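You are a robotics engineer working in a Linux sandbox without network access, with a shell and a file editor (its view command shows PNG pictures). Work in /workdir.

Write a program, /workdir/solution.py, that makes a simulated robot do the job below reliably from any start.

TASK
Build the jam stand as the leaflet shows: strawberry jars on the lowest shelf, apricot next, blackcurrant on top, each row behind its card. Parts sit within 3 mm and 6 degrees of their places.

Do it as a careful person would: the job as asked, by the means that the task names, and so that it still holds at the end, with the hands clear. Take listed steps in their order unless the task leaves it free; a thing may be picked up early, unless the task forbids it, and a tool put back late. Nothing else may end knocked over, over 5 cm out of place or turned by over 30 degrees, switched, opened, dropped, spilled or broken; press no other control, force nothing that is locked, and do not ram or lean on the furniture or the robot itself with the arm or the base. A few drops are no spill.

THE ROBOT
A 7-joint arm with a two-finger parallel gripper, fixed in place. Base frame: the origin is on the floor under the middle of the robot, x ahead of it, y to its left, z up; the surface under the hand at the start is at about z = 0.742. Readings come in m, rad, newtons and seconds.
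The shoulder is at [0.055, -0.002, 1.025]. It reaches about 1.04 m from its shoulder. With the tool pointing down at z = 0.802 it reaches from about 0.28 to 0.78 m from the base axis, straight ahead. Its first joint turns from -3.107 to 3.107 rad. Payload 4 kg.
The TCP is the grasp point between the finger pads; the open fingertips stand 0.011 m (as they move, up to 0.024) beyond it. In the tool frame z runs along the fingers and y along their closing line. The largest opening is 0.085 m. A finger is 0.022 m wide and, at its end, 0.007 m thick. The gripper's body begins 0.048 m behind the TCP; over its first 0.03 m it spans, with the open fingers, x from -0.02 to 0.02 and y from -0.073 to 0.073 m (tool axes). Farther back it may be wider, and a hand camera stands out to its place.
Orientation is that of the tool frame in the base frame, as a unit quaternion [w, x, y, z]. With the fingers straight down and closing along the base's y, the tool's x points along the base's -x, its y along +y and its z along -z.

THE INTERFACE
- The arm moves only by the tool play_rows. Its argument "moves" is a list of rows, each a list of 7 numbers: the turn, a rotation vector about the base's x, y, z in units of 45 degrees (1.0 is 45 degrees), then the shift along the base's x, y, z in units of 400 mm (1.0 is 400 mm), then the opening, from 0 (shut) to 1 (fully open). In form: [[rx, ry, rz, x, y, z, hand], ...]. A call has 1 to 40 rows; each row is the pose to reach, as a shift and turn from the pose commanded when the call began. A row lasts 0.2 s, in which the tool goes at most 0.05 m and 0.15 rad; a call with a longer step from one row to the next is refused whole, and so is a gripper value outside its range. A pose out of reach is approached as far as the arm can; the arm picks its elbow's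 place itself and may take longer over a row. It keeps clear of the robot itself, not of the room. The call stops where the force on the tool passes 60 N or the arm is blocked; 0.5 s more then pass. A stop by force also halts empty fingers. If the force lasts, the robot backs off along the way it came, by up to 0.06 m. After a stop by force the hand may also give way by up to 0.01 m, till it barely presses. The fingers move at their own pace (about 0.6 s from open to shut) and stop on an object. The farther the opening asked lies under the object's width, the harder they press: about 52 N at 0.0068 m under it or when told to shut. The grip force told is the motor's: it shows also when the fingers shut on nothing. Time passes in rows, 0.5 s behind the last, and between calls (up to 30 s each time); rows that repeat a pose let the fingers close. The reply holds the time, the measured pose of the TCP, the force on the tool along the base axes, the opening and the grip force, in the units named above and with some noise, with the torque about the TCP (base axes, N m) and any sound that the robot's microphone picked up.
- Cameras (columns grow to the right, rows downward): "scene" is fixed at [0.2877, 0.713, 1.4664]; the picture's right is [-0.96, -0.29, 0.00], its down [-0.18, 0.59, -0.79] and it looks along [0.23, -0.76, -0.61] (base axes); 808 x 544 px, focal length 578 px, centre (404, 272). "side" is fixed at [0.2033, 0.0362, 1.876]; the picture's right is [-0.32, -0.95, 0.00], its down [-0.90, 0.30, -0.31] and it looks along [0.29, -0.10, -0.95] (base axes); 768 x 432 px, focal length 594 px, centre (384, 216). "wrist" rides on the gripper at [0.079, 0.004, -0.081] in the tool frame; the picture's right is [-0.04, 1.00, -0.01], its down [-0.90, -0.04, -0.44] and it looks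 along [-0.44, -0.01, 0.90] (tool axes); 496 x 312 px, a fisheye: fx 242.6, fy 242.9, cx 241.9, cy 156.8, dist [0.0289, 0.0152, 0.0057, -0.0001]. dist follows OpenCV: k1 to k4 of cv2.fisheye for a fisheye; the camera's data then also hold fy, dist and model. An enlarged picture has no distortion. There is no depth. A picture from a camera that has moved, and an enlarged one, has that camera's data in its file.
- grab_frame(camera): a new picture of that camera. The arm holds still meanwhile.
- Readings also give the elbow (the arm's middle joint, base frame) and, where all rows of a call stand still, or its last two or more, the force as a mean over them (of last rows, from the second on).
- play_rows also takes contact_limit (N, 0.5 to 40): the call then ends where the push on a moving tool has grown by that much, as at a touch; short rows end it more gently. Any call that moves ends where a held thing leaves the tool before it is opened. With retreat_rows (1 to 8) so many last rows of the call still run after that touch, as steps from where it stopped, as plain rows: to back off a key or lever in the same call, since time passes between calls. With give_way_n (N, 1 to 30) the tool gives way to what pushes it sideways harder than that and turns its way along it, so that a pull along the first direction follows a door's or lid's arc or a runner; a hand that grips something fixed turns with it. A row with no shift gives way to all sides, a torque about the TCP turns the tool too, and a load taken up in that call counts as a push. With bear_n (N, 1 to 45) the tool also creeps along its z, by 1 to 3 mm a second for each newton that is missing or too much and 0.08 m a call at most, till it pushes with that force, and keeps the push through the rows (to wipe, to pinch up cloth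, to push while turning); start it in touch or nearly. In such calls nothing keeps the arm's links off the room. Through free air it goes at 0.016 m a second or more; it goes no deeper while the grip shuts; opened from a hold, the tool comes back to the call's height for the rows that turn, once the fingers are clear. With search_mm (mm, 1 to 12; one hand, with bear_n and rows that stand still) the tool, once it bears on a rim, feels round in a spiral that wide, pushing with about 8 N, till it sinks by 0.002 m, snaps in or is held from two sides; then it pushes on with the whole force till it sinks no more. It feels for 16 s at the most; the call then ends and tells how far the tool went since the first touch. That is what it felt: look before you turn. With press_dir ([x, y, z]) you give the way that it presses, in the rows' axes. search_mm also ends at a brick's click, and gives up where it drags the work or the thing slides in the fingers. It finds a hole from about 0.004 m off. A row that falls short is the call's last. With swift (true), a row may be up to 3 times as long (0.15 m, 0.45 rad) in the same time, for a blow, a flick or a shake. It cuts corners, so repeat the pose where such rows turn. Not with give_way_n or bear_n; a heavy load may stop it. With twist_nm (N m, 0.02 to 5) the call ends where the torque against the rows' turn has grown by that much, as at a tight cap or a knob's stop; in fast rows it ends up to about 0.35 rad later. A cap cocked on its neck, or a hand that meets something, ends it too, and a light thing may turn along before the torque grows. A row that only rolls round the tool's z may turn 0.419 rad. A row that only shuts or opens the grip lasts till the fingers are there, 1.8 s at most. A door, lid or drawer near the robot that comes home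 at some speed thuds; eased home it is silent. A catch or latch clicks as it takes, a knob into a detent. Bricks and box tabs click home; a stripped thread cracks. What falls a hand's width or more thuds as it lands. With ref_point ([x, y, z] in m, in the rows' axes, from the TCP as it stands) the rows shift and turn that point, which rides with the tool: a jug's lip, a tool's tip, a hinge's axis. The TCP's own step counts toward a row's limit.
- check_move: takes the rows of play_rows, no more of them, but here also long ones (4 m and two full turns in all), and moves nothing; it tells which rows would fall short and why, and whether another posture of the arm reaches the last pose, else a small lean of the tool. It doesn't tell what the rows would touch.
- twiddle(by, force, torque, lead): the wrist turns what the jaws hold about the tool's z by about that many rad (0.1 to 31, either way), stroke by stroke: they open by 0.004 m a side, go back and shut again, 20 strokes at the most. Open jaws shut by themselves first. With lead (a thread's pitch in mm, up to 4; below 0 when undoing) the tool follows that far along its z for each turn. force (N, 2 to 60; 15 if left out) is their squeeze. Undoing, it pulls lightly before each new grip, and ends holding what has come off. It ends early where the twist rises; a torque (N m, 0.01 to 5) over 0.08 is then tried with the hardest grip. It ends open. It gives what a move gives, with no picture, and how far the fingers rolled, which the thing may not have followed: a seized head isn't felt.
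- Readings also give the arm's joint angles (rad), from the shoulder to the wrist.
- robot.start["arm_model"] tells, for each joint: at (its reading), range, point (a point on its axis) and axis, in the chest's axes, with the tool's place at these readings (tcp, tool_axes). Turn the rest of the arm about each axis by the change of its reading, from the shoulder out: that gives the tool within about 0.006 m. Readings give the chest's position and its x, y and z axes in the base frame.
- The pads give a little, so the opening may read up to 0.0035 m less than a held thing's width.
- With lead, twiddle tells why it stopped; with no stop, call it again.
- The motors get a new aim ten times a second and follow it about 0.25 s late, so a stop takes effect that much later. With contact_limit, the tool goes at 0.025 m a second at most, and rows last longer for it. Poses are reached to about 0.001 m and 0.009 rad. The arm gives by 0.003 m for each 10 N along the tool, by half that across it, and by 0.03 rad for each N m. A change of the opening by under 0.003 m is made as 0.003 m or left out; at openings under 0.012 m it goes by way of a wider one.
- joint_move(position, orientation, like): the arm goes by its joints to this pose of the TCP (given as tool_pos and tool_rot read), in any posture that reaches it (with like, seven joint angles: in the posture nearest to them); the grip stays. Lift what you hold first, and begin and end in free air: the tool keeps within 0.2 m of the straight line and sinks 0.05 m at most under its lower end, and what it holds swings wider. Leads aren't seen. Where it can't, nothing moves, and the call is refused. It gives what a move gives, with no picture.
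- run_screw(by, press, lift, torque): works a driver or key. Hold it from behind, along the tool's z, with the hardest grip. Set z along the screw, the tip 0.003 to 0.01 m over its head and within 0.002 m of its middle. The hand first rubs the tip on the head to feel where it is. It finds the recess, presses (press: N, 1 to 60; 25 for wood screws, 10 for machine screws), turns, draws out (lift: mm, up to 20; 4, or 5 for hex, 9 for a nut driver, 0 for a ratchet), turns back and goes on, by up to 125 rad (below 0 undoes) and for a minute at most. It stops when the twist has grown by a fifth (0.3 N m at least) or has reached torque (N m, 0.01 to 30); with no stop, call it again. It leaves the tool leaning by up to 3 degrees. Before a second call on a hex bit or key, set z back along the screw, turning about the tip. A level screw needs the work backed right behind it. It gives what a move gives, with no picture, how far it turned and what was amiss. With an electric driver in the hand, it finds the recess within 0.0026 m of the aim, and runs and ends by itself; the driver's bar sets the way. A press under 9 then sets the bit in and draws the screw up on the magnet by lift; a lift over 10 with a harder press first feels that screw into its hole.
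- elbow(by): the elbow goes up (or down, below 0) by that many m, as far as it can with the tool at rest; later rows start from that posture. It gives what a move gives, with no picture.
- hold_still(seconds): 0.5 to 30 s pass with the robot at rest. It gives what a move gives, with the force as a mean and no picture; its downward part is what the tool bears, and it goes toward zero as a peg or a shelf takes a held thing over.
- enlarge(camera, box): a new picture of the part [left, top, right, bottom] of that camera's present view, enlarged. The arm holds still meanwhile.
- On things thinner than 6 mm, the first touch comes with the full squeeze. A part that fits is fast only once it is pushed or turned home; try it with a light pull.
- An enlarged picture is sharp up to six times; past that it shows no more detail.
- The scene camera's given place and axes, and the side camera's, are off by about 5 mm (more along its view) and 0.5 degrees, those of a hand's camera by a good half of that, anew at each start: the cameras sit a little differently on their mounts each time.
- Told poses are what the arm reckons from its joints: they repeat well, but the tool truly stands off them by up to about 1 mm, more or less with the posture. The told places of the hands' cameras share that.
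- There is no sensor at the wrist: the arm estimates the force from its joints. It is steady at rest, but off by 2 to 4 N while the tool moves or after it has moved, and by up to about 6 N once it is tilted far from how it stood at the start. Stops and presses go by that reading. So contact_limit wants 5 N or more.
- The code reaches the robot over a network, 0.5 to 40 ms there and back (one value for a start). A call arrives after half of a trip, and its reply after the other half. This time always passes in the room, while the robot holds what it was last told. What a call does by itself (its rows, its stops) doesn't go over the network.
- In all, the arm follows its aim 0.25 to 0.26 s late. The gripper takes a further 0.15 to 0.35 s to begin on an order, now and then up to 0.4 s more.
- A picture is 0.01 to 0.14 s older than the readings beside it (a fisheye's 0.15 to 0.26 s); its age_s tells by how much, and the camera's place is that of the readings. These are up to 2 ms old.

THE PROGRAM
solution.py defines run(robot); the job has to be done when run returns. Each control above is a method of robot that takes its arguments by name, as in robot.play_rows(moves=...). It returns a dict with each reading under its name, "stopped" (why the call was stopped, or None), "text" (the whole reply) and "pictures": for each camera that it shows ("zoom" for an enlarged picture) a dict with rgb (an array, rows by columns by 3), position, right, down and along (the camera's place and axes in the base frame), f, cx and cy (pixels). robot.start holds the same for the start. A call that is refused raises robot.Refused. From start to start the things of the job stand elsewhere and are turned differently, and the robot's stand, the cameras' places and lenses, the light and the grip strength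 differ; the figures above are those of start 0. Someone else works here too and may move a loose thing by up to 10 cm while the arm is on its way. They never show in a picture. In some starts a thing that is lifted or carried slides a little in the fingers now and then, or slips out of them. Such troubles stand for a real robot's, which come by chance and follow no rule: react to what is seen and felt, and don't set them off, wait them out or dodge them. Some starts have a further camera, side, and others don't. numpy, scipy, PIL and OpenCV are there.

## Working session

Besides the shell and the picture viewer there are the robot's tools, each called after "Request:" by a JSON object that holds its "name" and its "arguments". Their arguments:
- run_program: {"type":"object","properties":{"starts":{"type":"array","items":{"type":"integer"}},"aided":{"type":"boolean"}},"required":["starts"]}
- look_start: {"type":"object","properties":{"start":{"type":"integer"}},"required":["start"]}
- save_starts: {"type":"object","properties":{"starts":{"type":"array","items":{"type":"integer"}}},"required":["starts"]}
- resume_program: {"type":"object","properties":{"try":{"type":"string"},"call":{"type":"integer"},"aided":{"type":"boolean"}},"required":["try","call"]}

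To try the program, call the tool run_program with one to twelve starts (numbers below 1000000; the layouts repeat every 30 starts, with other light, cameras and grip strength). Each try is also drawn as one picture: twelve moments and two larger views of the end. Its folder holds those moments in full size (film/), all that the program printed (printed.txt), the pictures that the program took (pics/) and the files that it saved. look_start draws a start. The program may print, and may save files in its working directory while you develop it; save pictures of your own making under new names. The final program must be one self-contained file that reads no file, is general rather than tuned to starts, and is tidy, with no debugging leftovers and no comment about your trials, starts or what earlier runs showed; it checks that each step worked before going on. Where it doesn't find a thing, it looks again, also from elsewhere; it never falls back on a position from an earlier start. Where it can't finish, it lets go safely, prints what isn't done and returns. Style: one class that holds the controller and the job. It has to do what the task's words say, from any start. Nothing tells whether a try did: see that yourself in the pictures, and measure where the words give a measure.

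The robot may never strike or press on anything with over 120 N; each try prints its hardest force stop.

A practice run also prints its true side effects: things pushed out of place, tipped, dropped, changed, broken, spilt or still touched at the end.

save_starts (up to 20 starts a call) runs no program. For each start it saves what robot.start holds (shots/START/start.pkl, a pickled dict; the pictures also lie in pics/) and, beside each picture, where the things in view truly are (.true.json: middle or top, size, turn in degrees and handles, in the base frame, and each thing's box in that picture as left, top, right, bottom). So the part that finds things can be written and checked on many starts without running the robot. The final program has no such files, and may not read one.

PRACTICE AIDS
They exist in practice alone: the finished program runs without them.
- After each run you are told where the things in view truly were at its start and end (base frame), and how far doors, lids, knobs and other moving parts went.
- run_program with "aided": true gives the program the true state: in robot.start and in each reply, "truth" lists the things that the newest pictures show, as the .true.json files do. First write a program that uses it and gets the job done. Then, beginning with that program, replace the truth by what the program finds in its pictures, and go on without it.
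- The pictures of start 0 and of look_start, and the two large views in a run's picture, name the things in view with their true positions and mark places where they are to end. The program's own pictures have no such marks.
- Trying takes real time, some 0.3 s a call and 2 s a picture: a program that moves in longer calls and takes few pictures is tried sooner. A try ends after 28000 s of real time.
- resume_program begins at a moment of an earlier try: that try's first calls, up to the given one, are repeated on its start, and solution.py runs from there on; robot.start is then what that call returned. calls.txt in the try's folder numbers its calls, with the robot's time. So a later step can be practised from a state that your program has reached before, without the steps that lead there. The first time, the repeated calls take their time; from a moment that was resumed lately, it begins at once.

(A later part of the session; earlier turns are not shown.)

View /workdir/dev/a.png

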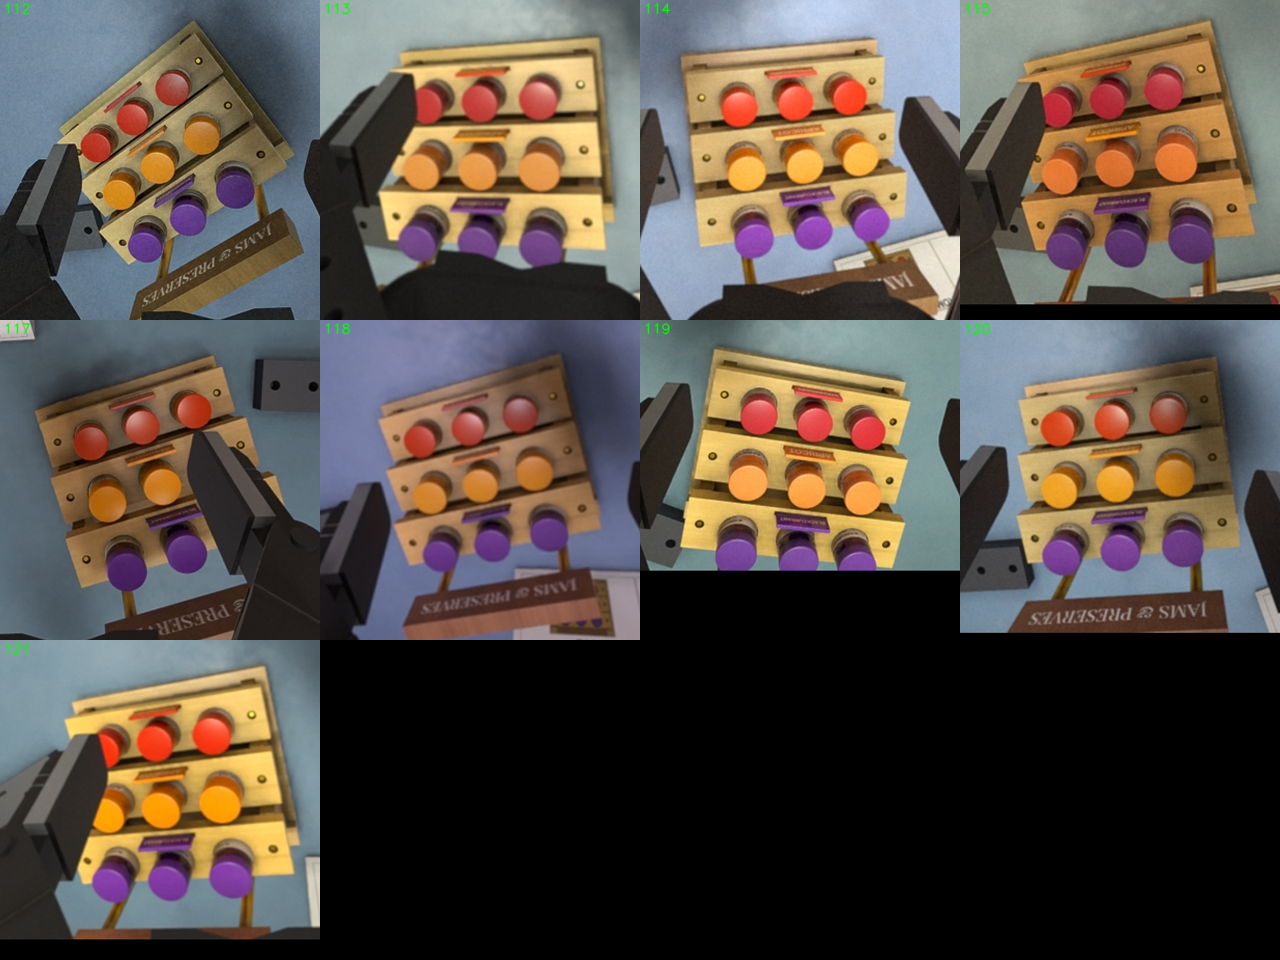

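```bash
cd /workdir/dev; wc -l p*.py; cat p5_job.py
```

```text
  291 p1_geometry.py
  310 p2_vision.py
  301 p3_motion.py
  330 p4_see.py
  287 p5_job.py
 1519 total

    # ------------------------------------------------------------------------ planning

    def lay_out_seats(self):
        """The leaflet's steps: what goes where on which earlier parts, and how deep it sinks in."""
        def seat(kind, supports, at, depth, flavour=None):
            self.seats.append(SimpleNamespace(kind=kind, supports=supports, at=np.array(at) * MM, cost=0,
                                              depth=depth * MM * self.size, flavour=flavour, part=None))
            return self.seats[-1]

        base = seat("base", [], (0, 0, 0), 0)
        base.part, = self.parts("base")
        sides = [seat("side", [base], (x, -8, 8), 10) for x in (-103, 103)]
        shelves = [seat("shelf", sides, (0, 60 * i - 60, 30 + 28 * i), 12.3) for i in range(3)]
        for (shelf, flavour), x in itertools.product(zip(shelves, FLAVOURS), (0, -62, 62)):
            seat("jar", [shelf], (x, 5.5, 5), 9, flavour)
        for shelf, flavour in zip(shelves, FLAVOURS):
            seat("card", [shelf], (0, -22.5, 4), 10, flavour)
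        posts = [seat("post", [base], (x, 98, 8), 24) for x in (-70, 70)]
        seat("sign", posts, (0, 0, 150), 20)

    def goal(self, seat):
        """The pose that the seat's part is to have, by where its supports now stand."""
        if not seat.supports:
            return seat.pose
        anchors = np.array([to_world(support.part, seat.at) for support in seat.supports])
        along = anchors[1] - anchors[0] if len(anchors) == 2 else seat.supports[0].part.pose[:3, 0]
        return shift(*anchors.mean(0)) @ turn(heading(along) * Z)

    def sits(self, part, seat):
        errors = [difference(self.goal(seat) @ spin, part.pose) for spin in SYMMETRIES[part.kind]]
        return (upright(part.pose) and np.linalg.norm(errors[0][:3]) < 3 * MM
                and (part.kind in ROUND or min(abs(error[5]) for error in errors) < 0.09))

    def stand(self):
        return [seat.part for seat in self.seats if seat.part]

    def open_seats(self):
        return [seat for seat in self.seats if not seat.part]

    def spares(self, seat):
        """The loose parts that suit the seat."""
        return [part for part in without(self.parts(seat.kind), self.stand()) if part.flavour == seat.flavour]

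    def stances(self, part, pose, hold, pivot, cants):
        """Reachable and roomy ways to hold the part at the pose; in need the hand cants about the pivot."""
        others, result = without(self.scene, [part]), []
        for spin in spins_from_above(part, pose, hold):
            axis = np.cross(hold.grasp[:3, 1], (pose @ spin)[2, :3])
            for cant in cants:
                lean = spin @ shift(*pivot) @ turn(cant * axis) @ shift(*-pivot)
                tool = pose @ lean @ hold.grasp
                strain = max(self.strain(tool), self.strain(shift(z=30 * MM) @ tool))
                if strain < 1:
                    room = clearance(tool, hold.width, others)
                    height = hand_points(tool, hold.width)[:, 2].min() - self.table
                    if room > 0.2 * MM and height > (26 * abs(cant) - 2) * MM:
                        cost = 2 * strain + 40 * abs(cant) + 10 * np.exp(-room / (3 * MM))
                        result.append(SimpleNamespace(cost=cost, lean=lean, roll=self.polar(tool)[5]))
                    break
        return result

    def plan(self, part, pose, seats):
        """The best way to take the part at the pose and to hold it at one of the seats."""
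        def worth_trying(hold, seat):
            return hold.cost + seat.cost < max(0.6 * best.cost - 0.5, best.cost - 8)

        best, roll = SimpleNamespace(cost=np.inf), self.polar(self.aim)[5]
        may_tip = (pose is part.pose and skin(part)[:, 2].min() < self.table + 3 * MM
                   and not any(seat.supports for seat in seats))
        for hold in holds(changed(part, pose=pose), without(self.scene, [part]) if pose is part.pose else []):
            if not any(worth_trying(hold, seat) for seat in seats):
                break
            if not any(spins_from_above(part, self.goal(seat), hold) for seat in seats):
                continue
            picks = self.stances(part, pose, hold, hold.pads, CANTS if may_tip else SLIGHT_CANTS)
            for seat in (seat for seat in seats if picks and worth_trying(hold, seat)):
                puts = self.stances(part, self.goal(seat), hold, seat.depth / 3 * Z, SLIGHT_CANTS)
                for pick, put in itertools.product(picks, puts):
                    cost = (hold.cost + 2 * hold.hidden + pick.cost + put.cost + seat.cost
                            + 0.1 * abs(pick.roll - roll) + 0.15 * abs(put.roll - pick.roll))
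                    if cost < best.cost:
                        best = SimpleNamespace(cost=cost, part=part, seat=seat, hold=hold, pick=pick, put=put)
        return best

    def free_places(self, part):
        """Roomy places on the table or the bare base where the part could stand or lie."""
        others, places, used = without(self.scene, [part]), [], []
        spots = [spot for spot in self.spots if 0.3 < np.hypot(*(spot[:3, 3] - self.shoulder)[:2]) < 0.6]
        on_table = self.table * Z[None]
        spots.sort(key=lambda spot: -min(distance(other, apply(spot, on_table)) for other in others))
        base, *built = self.stand()
        spots[:0] = [shift(z=18 * MM * self.size - self.table) @ base.pose @ shift(y=-15 * MM),
                     shift(*middle(part)[:2]) @ turn(heading(middle(part) - self.shoulder) * Z)]
        for spot in spots[len(built) > 2:]:
            if len(used) < 5 and all(np.hypot(*(old - spot)[:2, 3]) > 90 * MM for old in used):
                used.append(spot)
                for spin, face in itertools.product(SPINS[::3], [0 * X, *RESTS[part.kind]]):
                    pose = spot @ spin @ self.laid(part, face)
                    points = skin(changed(part, pose=shift(z=10 * MM) @ pose))
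                    if min(distance(other, points) for other in others) > 8 * MM:
                        places.append(SimpleNamespace(supports=[], pose=pose, depth=0))
        return places

    def next_move(self, part, seat):
        """The first move of the shortest way to the seat, by places where the hand can take a new hold."""
        targets, places = [seat], self.free_places(part)
        for _ in range(3):
            plan = self.plan(part, part.pose, targets)
            if plan.cost < np.inf:
                return plan
            best_of_face = {tuple(self.goal(place)[2, :3].round()): place for place in targets[::-1]}
            for tried in ([*best_of_face.values(), *targets[1:2]], targets):
                for place in places:
                    place.cost = self.plan(part, place.pose, tried).cost
                if any(place.cost < np.inf for place in places):
                    break
            targets = sorted((place for place in places if place.cost < np.inf), key=lambda place: place.cost)
            places = without(places, targets)
            say('  level', len(targets), len(places))  # DEV
        return self.plan(part, part.pose, targets)

    def choose(self):
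        """The next move: stray parts first, from the top, and else the part that is easiest to place."""
        first, *rest = self.open_seats()
        seats = [first, *(seat for seat in rest if seat.kind == first.kind == "card")]
        pairs = [(part, seat) for seat in seats for part in self.spares(seat)]
        if not any(part.misses for part, _ in pairs):
            plans = [self.plan(part, part.pose, [seat]) for part, seat in pairs]
            if any(plan.cost < np.inf for plan in plans):
                return min(plans, key=lambda plan: plan.cost)
        for part, seat in sorted(pairs, key=lambda pair: (not pair[0].misses, -middle(pair[0])[2])):
            if any(self.stances(part, part.pose, hold, hold.pads, CANTS)
                   for hold in holds(part, without(self.scene, [part]))):
                plan = self.next_move(part, seat)
                if plan.cost < np.inf:
                    return plan
        raise Trouble(f"the hand can't get at the {first.kind}")

    # ------------------------------------------------------------------------- the job

    def spread(self, pose, plan):
        """An opening that shares the room beside the part between its side and its neighbours'."""
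        others, width = without(self.scene, [plan.part]), plan.hold.width
        shut = clearance(pose, width, others)
        gap = next((gap for gap in (8 * MM, 5 * MM, 3 * MM)
                    if clearance(pose, width + 2 * gap, others) > min(gap / 2, 0.8 * shut)), 2 * MM)
        return min(width + 2 * gap, FULL_OPENING)

    def take(self, plan):
        part, grasp = plan.part, plan.pick.lean @ plan.hold.grasp
        if not self.locate([part], [self.look_at(part, part.pose @ grasp)], 0.3 if part.misses else 0.6):
            raise Trouble(f"the {part.kind} is no longer where it was")
        pose = part.pose @ grasp
        ready = self.above(pose, min(self.aim[2, 3], skin(part)[:, 2].max() + 32 * MM) - pose[2, 3])
        self.grip = self.spread(pose, plan)
        self.creep(self.above(pose, self.aim[2, 3] - pose[2, 3]), ready)
        self.trim(ready, ready[:3, 3])
        bias, edgewise = inverse(ready) @ self.aim, part.kind == "card" and plan.hold.width > 10 * MM
        # A fallen card is so thin that the fingertips first feel for the table.
        if edgewise and not self.creep(shift(z=-14 * MM) @ pose @ bias, pace=2.2 * MM):
            rise = hand_points(self.tool, self.opening)[:, 2].min() - skin(part)[:, 2].min()
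            say('  table', rise * 1000)  # DEV
            pose = shift(z=np.clip(rise + MM, -4 * MM, 4 * MM)) @ pose
        if not self.creep(pose @ bias) and not self.is_at(pose, 3 * MM):
            raise Trouble(f"the fingers met something beside the {part.kind}")
        self.set_grip(plan.hold.width - (1.5 * MM if edgewise else 8 * MM))
        self.settle()
        error = difference(np.eye(4), inverse(self.tool) @ pose)
        say('  closed', round(self.opening * 1000, 1), round(plan.hold.width * 1000, 1), error * 1000)  # DEV
        self.load = changed(plan, held=motion(error * [1, 0, 1, 0, 1, 0]) @ inverse(plan.hold.grasp),
                            origin=SimpleNamespace(supports=[], pose=part.pose, depth=20 * MM))
        self.check_load()
        self.lift()

    def lift(self):
        """Takes the load clear of its place; a tall one may slide far and still be held."""
        reserve = skin(self.load.part)[:, 2].max() - hand_points(self.aim, self.opening)[:, 2].min()
        clear = shift(z=30 * MM) @ self.aim
        tall = reserve > 35 * MM
        self.slide(clear, self.above(clear, tall * min(reserve, 60 * MM)))
        if tall:
            self.gauge(self.look(), None)
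        self.check_load()

    def put(self, seat, stance):
        """Lowers the load into the seat by sight, then by feel. True if it went in."""
        def target():
            return self.goal(seat) @ stance.lean @ inverse(self.load.held)

        kind, sag = self.load.part.kind, None
        # A shelf keeps off the next step's riser; a post's foot swings far when it slides.
        aside = shift(*self.goal(seat)[:3, 1] * (-6 * MM if kind == "shelf" else 0))
        probes = POST_PROBES if kind == "post" else PROBES
        for count in (5, 11, len(probes)):
            self.travel(self.above(aside @ target(), seat.depth + 26 * MM))
            view = self.look()
            self.check_load()
            self.gauge(view, sag)
            if seat.supports and not self.locate(self.stand(), [view]):
                return False
            entry = shift(z=seat.depth + 9 * MM) @ target()
            self.creep(entry)
            self.trim(entry, (entry @ self.load.held)[:3, 3])
            rim = self.feel(target(), seat.depth, probes[:count])
            if rim is None:
                return True
            if kind in (*ROUND, "card"):
                sag = max(rim - seat.depth, -2 * MM)
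        return False

    def feel(self, target, depth, probes):
        """Lowers the load here and there until it sinks in; if it never does, gives the rim's height."""
        entry, heights = self.aim, []
        for probe in probes:
            over = shift(*turn(heading(entry[:3, 1]) * Z)[:2, :2] @ probe) @ entry
            if heights:
                self.slide(shift(z=(entry - self.aim)[2, 3]) @ self.aim, over)
            self.creep(shift(z=-depth - 19 * MM) @ over, pace=2.2 * MM)
            self.check_load()
            heights.append((self.tool - target)[2, 3])
            say('  poke', (probe * 1000).round(1).tolist().__repr__().replace('[', '(').replace(']', ')'), 'err', difference(np.eye(4), inverse(target @ self.load.held) @ self.tool @ self.load.held) * 1000)  # DEV
            if not depth or -6.5 * MM < heights[-1] < min(max(depth, *heights) - 3.5 * MM, 8.5 * MM):
                return None
        self.slide(over)
        return np.median(heights)

    def let_go(self, seat):
        """Opens the hand just wide enough and draws it up off the part."""
        load, self.load = self.load, None
        load.part.pose = self.tool @ load.held
        self.set_grip(self.spread(self.tool, load))
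        self.slide(self.above(self.aim, max(skin(load.part)[:, 2].max() - self.aim[2, 3], 0) + 30 * MM))
        load.part.pose = self.goal(seat)

    def carry_out(self, plan):
        """Moves one part and checks that it stands where it should."""
        part, seat = plan.part, plan.seat
        say(part.kind, part.flavour, 'seat' if seat.supports else seat.pose[2, :3], 'cost', round(plan.cost, 2), plan.hold.pads * 1000, 'pitch', round(np.degrees(np.arccos(-plan.hold.grasp[2, 2] * 0.9999))))  # DEV
        part.attempts += 1
        self.take(plan)
        if not self.put(seat, plan.put):
            raise Trouble(f"the {part.kind} did not go into its place")
        self.let_go(seat)
        views = [self.look_at(part, self.aim)]
        if seat.supports:
            self.locate(self.stand(), views)
        if not (self.is_seated(part, seat, views) if seat.supports else self.locate([part], views)):
            raise Trouble(f"the {part.kind} does not sit right")
        seat.part, part.attempts = part, 0

    def free_hand(self):
        """Takes what the hand still holds back to where it was, and lifts the open hand clear."""
        if self.load:
            self.mishap = self.tool[:3, 3]
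            with contextlib.suppress(Trouble):
                self.check_load()
                self.put(self.load.origin, self.load.pick)
            self.let_go(self.load.origin)
        self.slide(self.above(self.aim, np.clip(self.table + 0.25 - self.aim[2, 3], 0, 0.1)))

    def build(self):
        """Looks the table over and does every step that is still open. True if none was."""
        self.survey(self.tour())
        count = len(self.open_seats())
        for _ in range(count + 3):
            if self.open_seats():
                self.carry_out(self.choose())
        return count == 0

    def run(self):
        for _ in range(self.ROUNDS):
            try:
                if self.build():
                    print("The jam stand is built.")
                    return
            except (Trouble, self.robot.Refused) as trouble:
                print(f"Looking again: {trouble}.")
                say('TROUBLE', trouble)  # DEV
                with contextlib.suppress(self.robot.Refused):
                    self.free_hand()
        todo = [f"{seat.flavour or ''} {seat.kind}".strip() for seat in self.open_seats()]
        print("Not done:", ", ".join(todo) or ("the last check" if self.seats else "the whole stand"))


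def run(robot):
    JamStand(robot).run()
```

```bash
cd /workdir/dev; cat p3_motion.py
```

```text
# -------------------------------------------------------------------------------- the kit

KIT = {"shelf": 3, "side": 2, "rack": 1, "sign": 1, "jar": 9}
FLAVOURS = ("strawberry", "apricot", "blackcurrant")
ROUND = ("jar", "post")
LEVEL = np.array([5 * MM, 5 * MM, 0, 0, 0, 0.05])
SPINS = [turn(angle * Z) for angle in np.radians(np.arange(0, 360, 15))]
SYMMETRIES = {"side": SPINS[:1], "shelf": SPINS[:1], "jar": SPINS, "card": SPINS[::12],
              "post": SPINS, "sign": SPINS[::12]}
# Quarter turns that lay a part on the faces it may fall on, and on those it may be set down on.
FACES = {"side": [Y, -Y], "shelf": [X, -X, 2 * X], "jar": [Y], "card": [X, Y], "post": [Y], "sign": [X]}
RESTS = {**FACES, "shelf": [Y, -Y, 2 * X], "card": [X, -X, 2 * X], "sign": [Y, -Y, X]}
# Patches that are paler than the part's other end.
PALE = {"jar": [rod(0, 0, 19.8, 8, 10)], "card": [box(-18, 18, -1.95, 1.95, 18, 21)],
        "sign": [rod(x, 0, 3, 41.9, 42) for x in (-70, 70)]}
# Where the pads may take a part: closing axis, width, place, and how much worse that is.
PINCHES = {
    "side": [(X, 15, (0, 19, 48), 0), (X, 15, (0, 38, 58), 0.6), (X, 15, (0, 0, 48), 1),
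             (X, 15, (0, 42, 72), 1.2), (X, 15, (0, 58, 74), 2.5), (Y, 60, (0, 60, 76), 12),
             (Z, 58, (0, -18, 29), 14), (Z, 30, (0, -79, 15), 16)],
    "shelf": [*((Y, 58.2, (x, 0, z), abs(x) / 20 + (z - 15) / 3)
                for x in range(-90, 91, 15) for z in (15, 19)),
              *((Z, 14, (x, 0, 7), 12) for x in (-90, 90))],
    "jar": [(Y, 39.6, (0, 0, 31), 0), (Y, 39.6, (0, 0, 37), 0.7), (Y, 39.6, (0, 0, 16), 3)],
    "card": [*((Y, 3.8, (x, 0, z), abs(abs(x) - 27) / 4 + abs(z - 27) / 6)
               for x in (-31, -29, -27, -25, 0, 25, 27, 29, 31) for z in (27, 30, 0)),
             *((X, 55.8, (0, y, 23), 30 + abs(y)) for y in (0, -8, 8)), (Z, 28, (0, 0, 14), 34)],
    "post": [(Y, 12, (0, 0, 100), 0), (Y, 12, (0, 0, 132), 0.8), (Y, 12, (0, 0, 150), 1.5)],
    "sign": [*((Y, 21.6, (x, 0, 30), abs(x) / 20) for x in range(-50, 51, 25)),
             *((Z, 42, (x, 0, 21), 12) for x in (-25, 25))],
}
PAD = 12 * MM
# Sideways leans of the hand that lengthen its reach. The large ones only serve to fetch a part nearer.
CANTS = np.radians(sorted(range(-26, 27, 2), key=abs))
SLIGHT_CANTS = CANTS[:7]
# Where to feel for a seat: across the pads, and farther along them, since a part can slide that way.
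PROBES = 1.2 * MM * np.array(sorted(itertools.product(range(-2, 3), range(-4, 5)),
                                    key=lambda step: np.hypot(1.9 * step[0], step[1])))
POST_PROBES = 1.2 * MM * np.array(sorted(itertools.product(range(-1, 2), range(-9, 10)),
                                         key=lambda step: (1 + 1.9 * abs(step[0])) * (1 + abs(step[1]))))


def holds(part, others):
    """Ways to hold a part as it lies, best first: the width, and the pads and tool in its frame."""
    flips = SPINS[:1] if part.kind in ROUND and abs(part.pose[2, 2]) > 0.995 else SPINS[::12]
    options = [(cost + abs(pitch) / 25 + (pitch / 35) ** 2, axis, width, place, pitch, flip)
               for axis, width, place, cost in PINCHES[part.kind] if abs(part.pose[2, :3] @ axis) < 0.8
               for pitch in range(-50, 51, 10) for flip in flips]
    points = skin(part)
    for cost, axis, width, place, pitch, flip in sorted(options, key=lambda option: option[0]):
        axis, width, pads = part.pose[:3, :3] @ axis, width * MM * part.size, np.array(place) * MM * part.size
        tool = (shift(*apply(part.pose, pads)) @ turn((heading(axis) - np.pi / 2) * Z)
                @ turn(np.arcsin(axis[2]) * X) @ flip @ turn(np.radians(pitch) * Y)
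                @ DOWN @ shift(z=PAD - fingertip(width)))
        sunk = max(points[:, 2].min() + 0.5 * MM - hand_points(tool, width)[:, 2].min(), 0)
        # A stray part may lie on others; then the fingertips reach less far down.
        lift = next((lift for lift in np.arange(sunk, PAD * (part.misses > 0), 2 * MM)
                     if clearance(shift(z=lift) @ tool, width, others) > MM), sunk)
        tool = shift(z=lift) @ tool
        between_tips = apply(tool, np.outer(np.linspace(-11, 11, 7) * MM, X) + fingertip(width) * Z)
        if distance(part, between_tips) < 0 and distance(hand(tool, width + 6 * MM), points) > 2 * MM:
            yield SimpleNamespace(cost=cost, width=width, pads=pads, grasp=inverse(part.pose) @ tool,
                                  hidden=part.kind == "card" and apply(inverse(tool), middle(part))[0] < 0)


def spins_from_above(part, pose, hold):
    """Those symmetries of a part at the pose that let the hand come from above."""
    return [spin for spin in SYMMETRIES[part.kind] if (pose @ spin @ hold.grasp)[2, 2] < -0.55]


def upright(pose):
    return pose[2, 2] > 0.995


def hand(tool, opening):
    return SimpleNamespace(kind="hand", shape=hand_shape(opening), pose=tool, size=1)


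def hand_points(tool, opening):
    return apply(tool, hand_skin(round(opening, 4)))


@functools.cache
def hand_skin(opening):
    shape = hand_shape(opening)
    return np.r_[block_edges(shape[[0, 1, 5, 6]], 8 * MM), block_edges(shape, 25 * MM)][:, 0]


def clearance(tool, opening, scene, load=None):
    """How near the hand and its load come to the parts, up to 40 mm."""
    bodies = [(hand(tool, opening), hand_points(tool, opening))] + ([(load, skin(load))] if load else [])
    least = 40 * MM
    for (body, points), part in itertools.product(bodies, scene):
        centre, radius = middle(part), extent(part)
        if distance(body, centre[None]) < radius + least:
            near = points[np.linalg.norm(points - centre, axis=1) < radius + least]
            least = min(least, distance(part, near), distance(body, skin(part)))
    return least


class Trouble(Exception):
    """A step did not work."""


class JamStand:
    """The controller and the job."""

    ROUNDS = 14

    def __init__(self, robot):
        self.robot = robot
        self.read(robot.start)
        self.aim = self.tool.copy()
        self.grip = FULL_OPENING
        arm = robot.start["arm_model"]
        points = np.array([*arm["point"], arm["tcp"]]) + robot.start["chest position"]
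        self.shoulder = np.r_[points[0, :2], points[1, 2]]
        self.links = np.linalg.norm(np.diff(points[1::2], axis=0), axis=1)
        self.table, self.size = 0.742, 1.0
        self.mount, self.brackets = np.eye(4), []
        self.scene, self.lost, self.seats, self.spots, self.backdrop = [], [], [], [], []
        self.load, self.mishap = None, self.tool[:3, 3]

    # ------------------------------------------------------------------------- the arm

    def read(self, reply):
        w, x, y, z = reply["tool_rot"]
        self.tool = motion(np.r_[reply["tool_pos"], Rotation.from_quat([x, y, z, w]).as_rotvec()])
        self.opening = reply["grip_width"]
        self.joints = np.array(reply["joint angles"])
        self.force = np.array(reply["contact_force"])
        self.stopped = reply["stopped"]

    def play(self, poses, **options):
        """Runs through the poses, one row each. True if nothing stopped the arm."""
        for first in range(0, len(poses), 40):
            batch = poses[first:first + 40]
            steps = [difference(self.aim, pose) for pose in batch]
            rows = [np.r_[s[3:] / (np.pi / 4), s[:3] / 0.4, self.grip / FULL_OPENING].tolist()
                    for s in steps]
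            self.read(self.robot.play_rows(moves=rows, **options))
            if self.stopped or not self.is_at(batch[-1], 4 * MM):
                say('  stop', (self.stopped or '')[:60], difference(batch[-1], self.tool) * 1000)  # DEV
                way = self.line(batch, 0.2 * MM) if "row's line" in (self.stopped or "") else [self.tool]
                self.aim = min(way, key=lambda pose: np.linalg.norm((pose - self.tool)[:3, 3]))
                return False
            self.aim = batch[-1]
        return True

    def is_at(self, pose, tolerance):
        return abs(difference(pose, self.tool) * np.repeat([1, 0.1], 3)).max() < tolerance

    def line(self, poses, pace):
        """Rows that lead straight through the poses, by about pace each."""
        rows = []
        for start, end in itertools.pairwise([self.aim, *poses]):
            step = difference(start, end)
            count = int(max(np.linalg.norm(step[:3]) / pace, np.linalg.norm(step[3:]) / 0.1)) + 1
            rows += [nudged(start, step * (k + 1) / count) for k in range(count)]
        return rows

    def slide(self, *poses):
        return self.play(self.line(poses, 14 * MM))

    def creep(self, *poses, pace=5 * MM):
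        """Goes slowly through the poses. False if the tool touched something."""
        return self.play(self.line(poses, pace), contact_limit=7)

        self.grip = float(np.clip(opening, 0, FULL_OPENING))
        self.play([self.aim])

    def settle(self):
        self.read(self.robot.hold_still(seconds=0.5))

    def trim(self, pose, point):
        """Takes out the tool's error at a point, as far as the arm's 1 mm and half-degree steps can."""
        lever, steps = apply(inverse(pose), point), np.repeat([MM, np.radians(0.5)], 3)
        for _ in range(2):
            self.settle()
            error = difference(np.eye(4), inverse(self.tool) @ pose)
            spin = np.fix(error / steps + 0.35 * np.sign(error))[3:] * steps[3:]
            move = (error[:3] + np.cross(error[3:] - spin, lever)) / MM
            say('  trim', error / steps, move)  # DEV
            if abs(move * [1, 1, 0.5]).max() < 0.65 and not spin.any():
                break
            self.creep(self.aim @ motion(np.r_[np.rint(move) * MM, spin]))

    def posture(self, pose):
        """The arm at this pose with its elbow up: stretch, wrist bend and roll."""
        upper, fore, hand = self.links
        wrist = pose[:3, 3] - hand * pose[:3, 2] - self.shoulder
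        stretch = np.linalg.norm(wrist)
        dip = np.arccos(np.clip((fore ** 2 + stretch ** 2 - upper ** 2) / (2 * fore * stretch), -1, 1))
        hinge = unit(np.cross(Z, wrist))
        bend = swing(turn(hinge * dip)[:3, :3] @ unit(wrist), pose[:3, 2])
        return SimpleNamespace(stretch=stretch, radius=np.hypot(*wrist[:2]), bend=np.linalg.norm(bend),
                               droop=bend @ hinge, roll=np.arctan2(bend @ pose[:3, 0], -bend @ pose[:3, 1]))

    def strain(self, pose):
        """0 for an easy pose, 1 at the end of the arm's reach."""
        arm = self.posture(pose)
        return max(0, (arm.stretch - 0.69) / 0.04, (0.27 - arm.stretch) / 0.025, (0.2 - arm.radius) / 0.04,
                   (arm.bend - 1.75) / 0.2, (0.45 - arm.bend) / 0.25, (0.3 - arm.droop) / 0.25,
                   (abs(arm.roll) - 2.45) / 0.35)

    def polar(self, pose):
        """A pose as bearing, radius, height, two leans and roll about the robot's column."""
        offset = pose[:3, 3] - self.shoulder
        facing = turn(-heading(offset) * Z) @ pose
        lean = swing(-Z, facing[:3, 2])
        roll = heading((turn(-lean) @ facing)[:3, 0])
        joint = self.posture(pose).roll
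        return np.r_[heading(offset), np.hypot(*offset[:2]), pose[2, 3], lean[:2],
                     joint + wrap(roll - joint)]

    def from_polar(self, bearing, radius, height, lean_x=0.0, lean_y=0.0, roll=0.0):
        return (shift(*self.shoulder[:2], height) @ turn(bearing * Z) @ shift(radius)
                @ turn([lean_x, lean_y, 0]) @ turn((roll + np.pi) * Z) @ DOWN)

    def arc(self, stations):
        """Rows through polar stations, eased in and out."""
        dense = np.vstack([np.linspace(a, b, 12) for a, b in itertools.pairwise(stations)])
        poses = [self.from_polar(*station) for station in dense]
        steps = np.array([difference(a, b) for a, b in itertools.pairwise(poses)])
        cost = np.maximum(np.linalg.norm(steps[:, :3], axis=1) / 0.044,
                          np.linalg.norm(steps[:, 3:], axis=1) / 0.135)
        along = np.r_[0, np.cumsum(cost + 1e-9)]
        speed = np.r_[0.5, np.ones(int(along[-1])), 0.5, 0.15]
        marks = np.cumsum(speed) / speed.sum() * along[-1]
        return [self.from_polar(*(np.interp(mark, along, column) for column in dense.T))
                for mark in marks]

    def raised(self, station, height):
        """The station at least that high, drawn in as far as the arm's reach asks."""
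        station = np.r_[station[:2], max(station[2], height), station[3:]]
        while self.posture(self.from_polar(*station)).stretch > 0.731 and station[1] > 0.3:
            station[1] -= 3 * MM
        return station

    def above(self, pose, height):
        return self.from_polar(*self.raised(self.polar(pose), pose[2, 3] + height))

    def room(self, pose):
        """How near the hand at this pose, with what it holds, comes to anything."""
        if not self.load:
            return clearance(pose, self.grip, self.scene)
        part = self.load.part
        return clearance(pose, self.load.hold.width, without(self.scene, [part]),
                         changed(part, pose=pose @ self.load.held))

    def route(self, pose):
        """The lowest way to the pose that keeps the hand and its load well clear of everything."""
        start, end = self.polar(self.aim), self.polar(pose)
        wanted = min(30 * MM, self.room(self.aim) - MM, self.room(pose) - MM)
        options = []
        for height in min(start[2], end[2]) + np.arange(0, 0.34, 0.02):
            rows = self.arc([start, self.raised(start, height), self.raised(end, height), end])
            spare = np.inf
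            for row in rows:
                away = min(np.linalg.norm(difference(row, stop) * [1, 1, 0, 0.1, 0.1, 0.1])
                           for stop in (self.aim, pose))
                spare = min(spare, self.room(row) - min(30 * MM, wanted + away / 2))
                if spare < -25 * MM:
                    break
            if spare >= 0:
                return rows
            options.append((spare + height / 100, rows))
        return max(options, key=lambda option: option[0])[1]

    def travel(self, pose):
        for attempt in range(3):
            swivel = abs(self.joints[2])
            if attempt == 2 or not self.load and (swivel > 1.2 or self.joints[5] < 0):
                self.unwind()
            elif attempt or swivel > 0.8:
                self.read(self.robot.elbow(by=0.4))
            arrived = self.play(self.route(pose))
            self.check_load()
            if arrived:
                return
            self.slide(self.above(self.tool, 40 * MM))
        raise Trouble("the arm could not get through")

    def unwind(self):
        """Takes a swivelled elbow or a folded wrist back to the usual posture, high above the table."""
        bearing = self.polar(self.tool)[0]
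        self.slide(self.above(self.tool, max(self.table + 0.35 - self.tool[2, 3], 0)))
        pose = self.from_polar(bearing, 0.45, self.table + 0.45)
        with contextlib.suppress(self.robot.Refused):
            self.read(self.robot.joint_move(
                position=pose[:3, 3].tolist(), like=[bearing, 0.3, 0, 1, 0, 1.8, 0],
                orientation=np.roll(Rotation.from_matrix(pose[:3, :3]).as_quat(), 1).tolist()))
            self.aim = self.tool
        say('  unwind', self.joints)  # DEV

    def check_load(self):
        if self.load and not -3 * MM < self.opening - self.load.hold.width < 3 * MM:
            raise Trouble(f"the {self.load.part.kind} is not in the hand as it should be")
```

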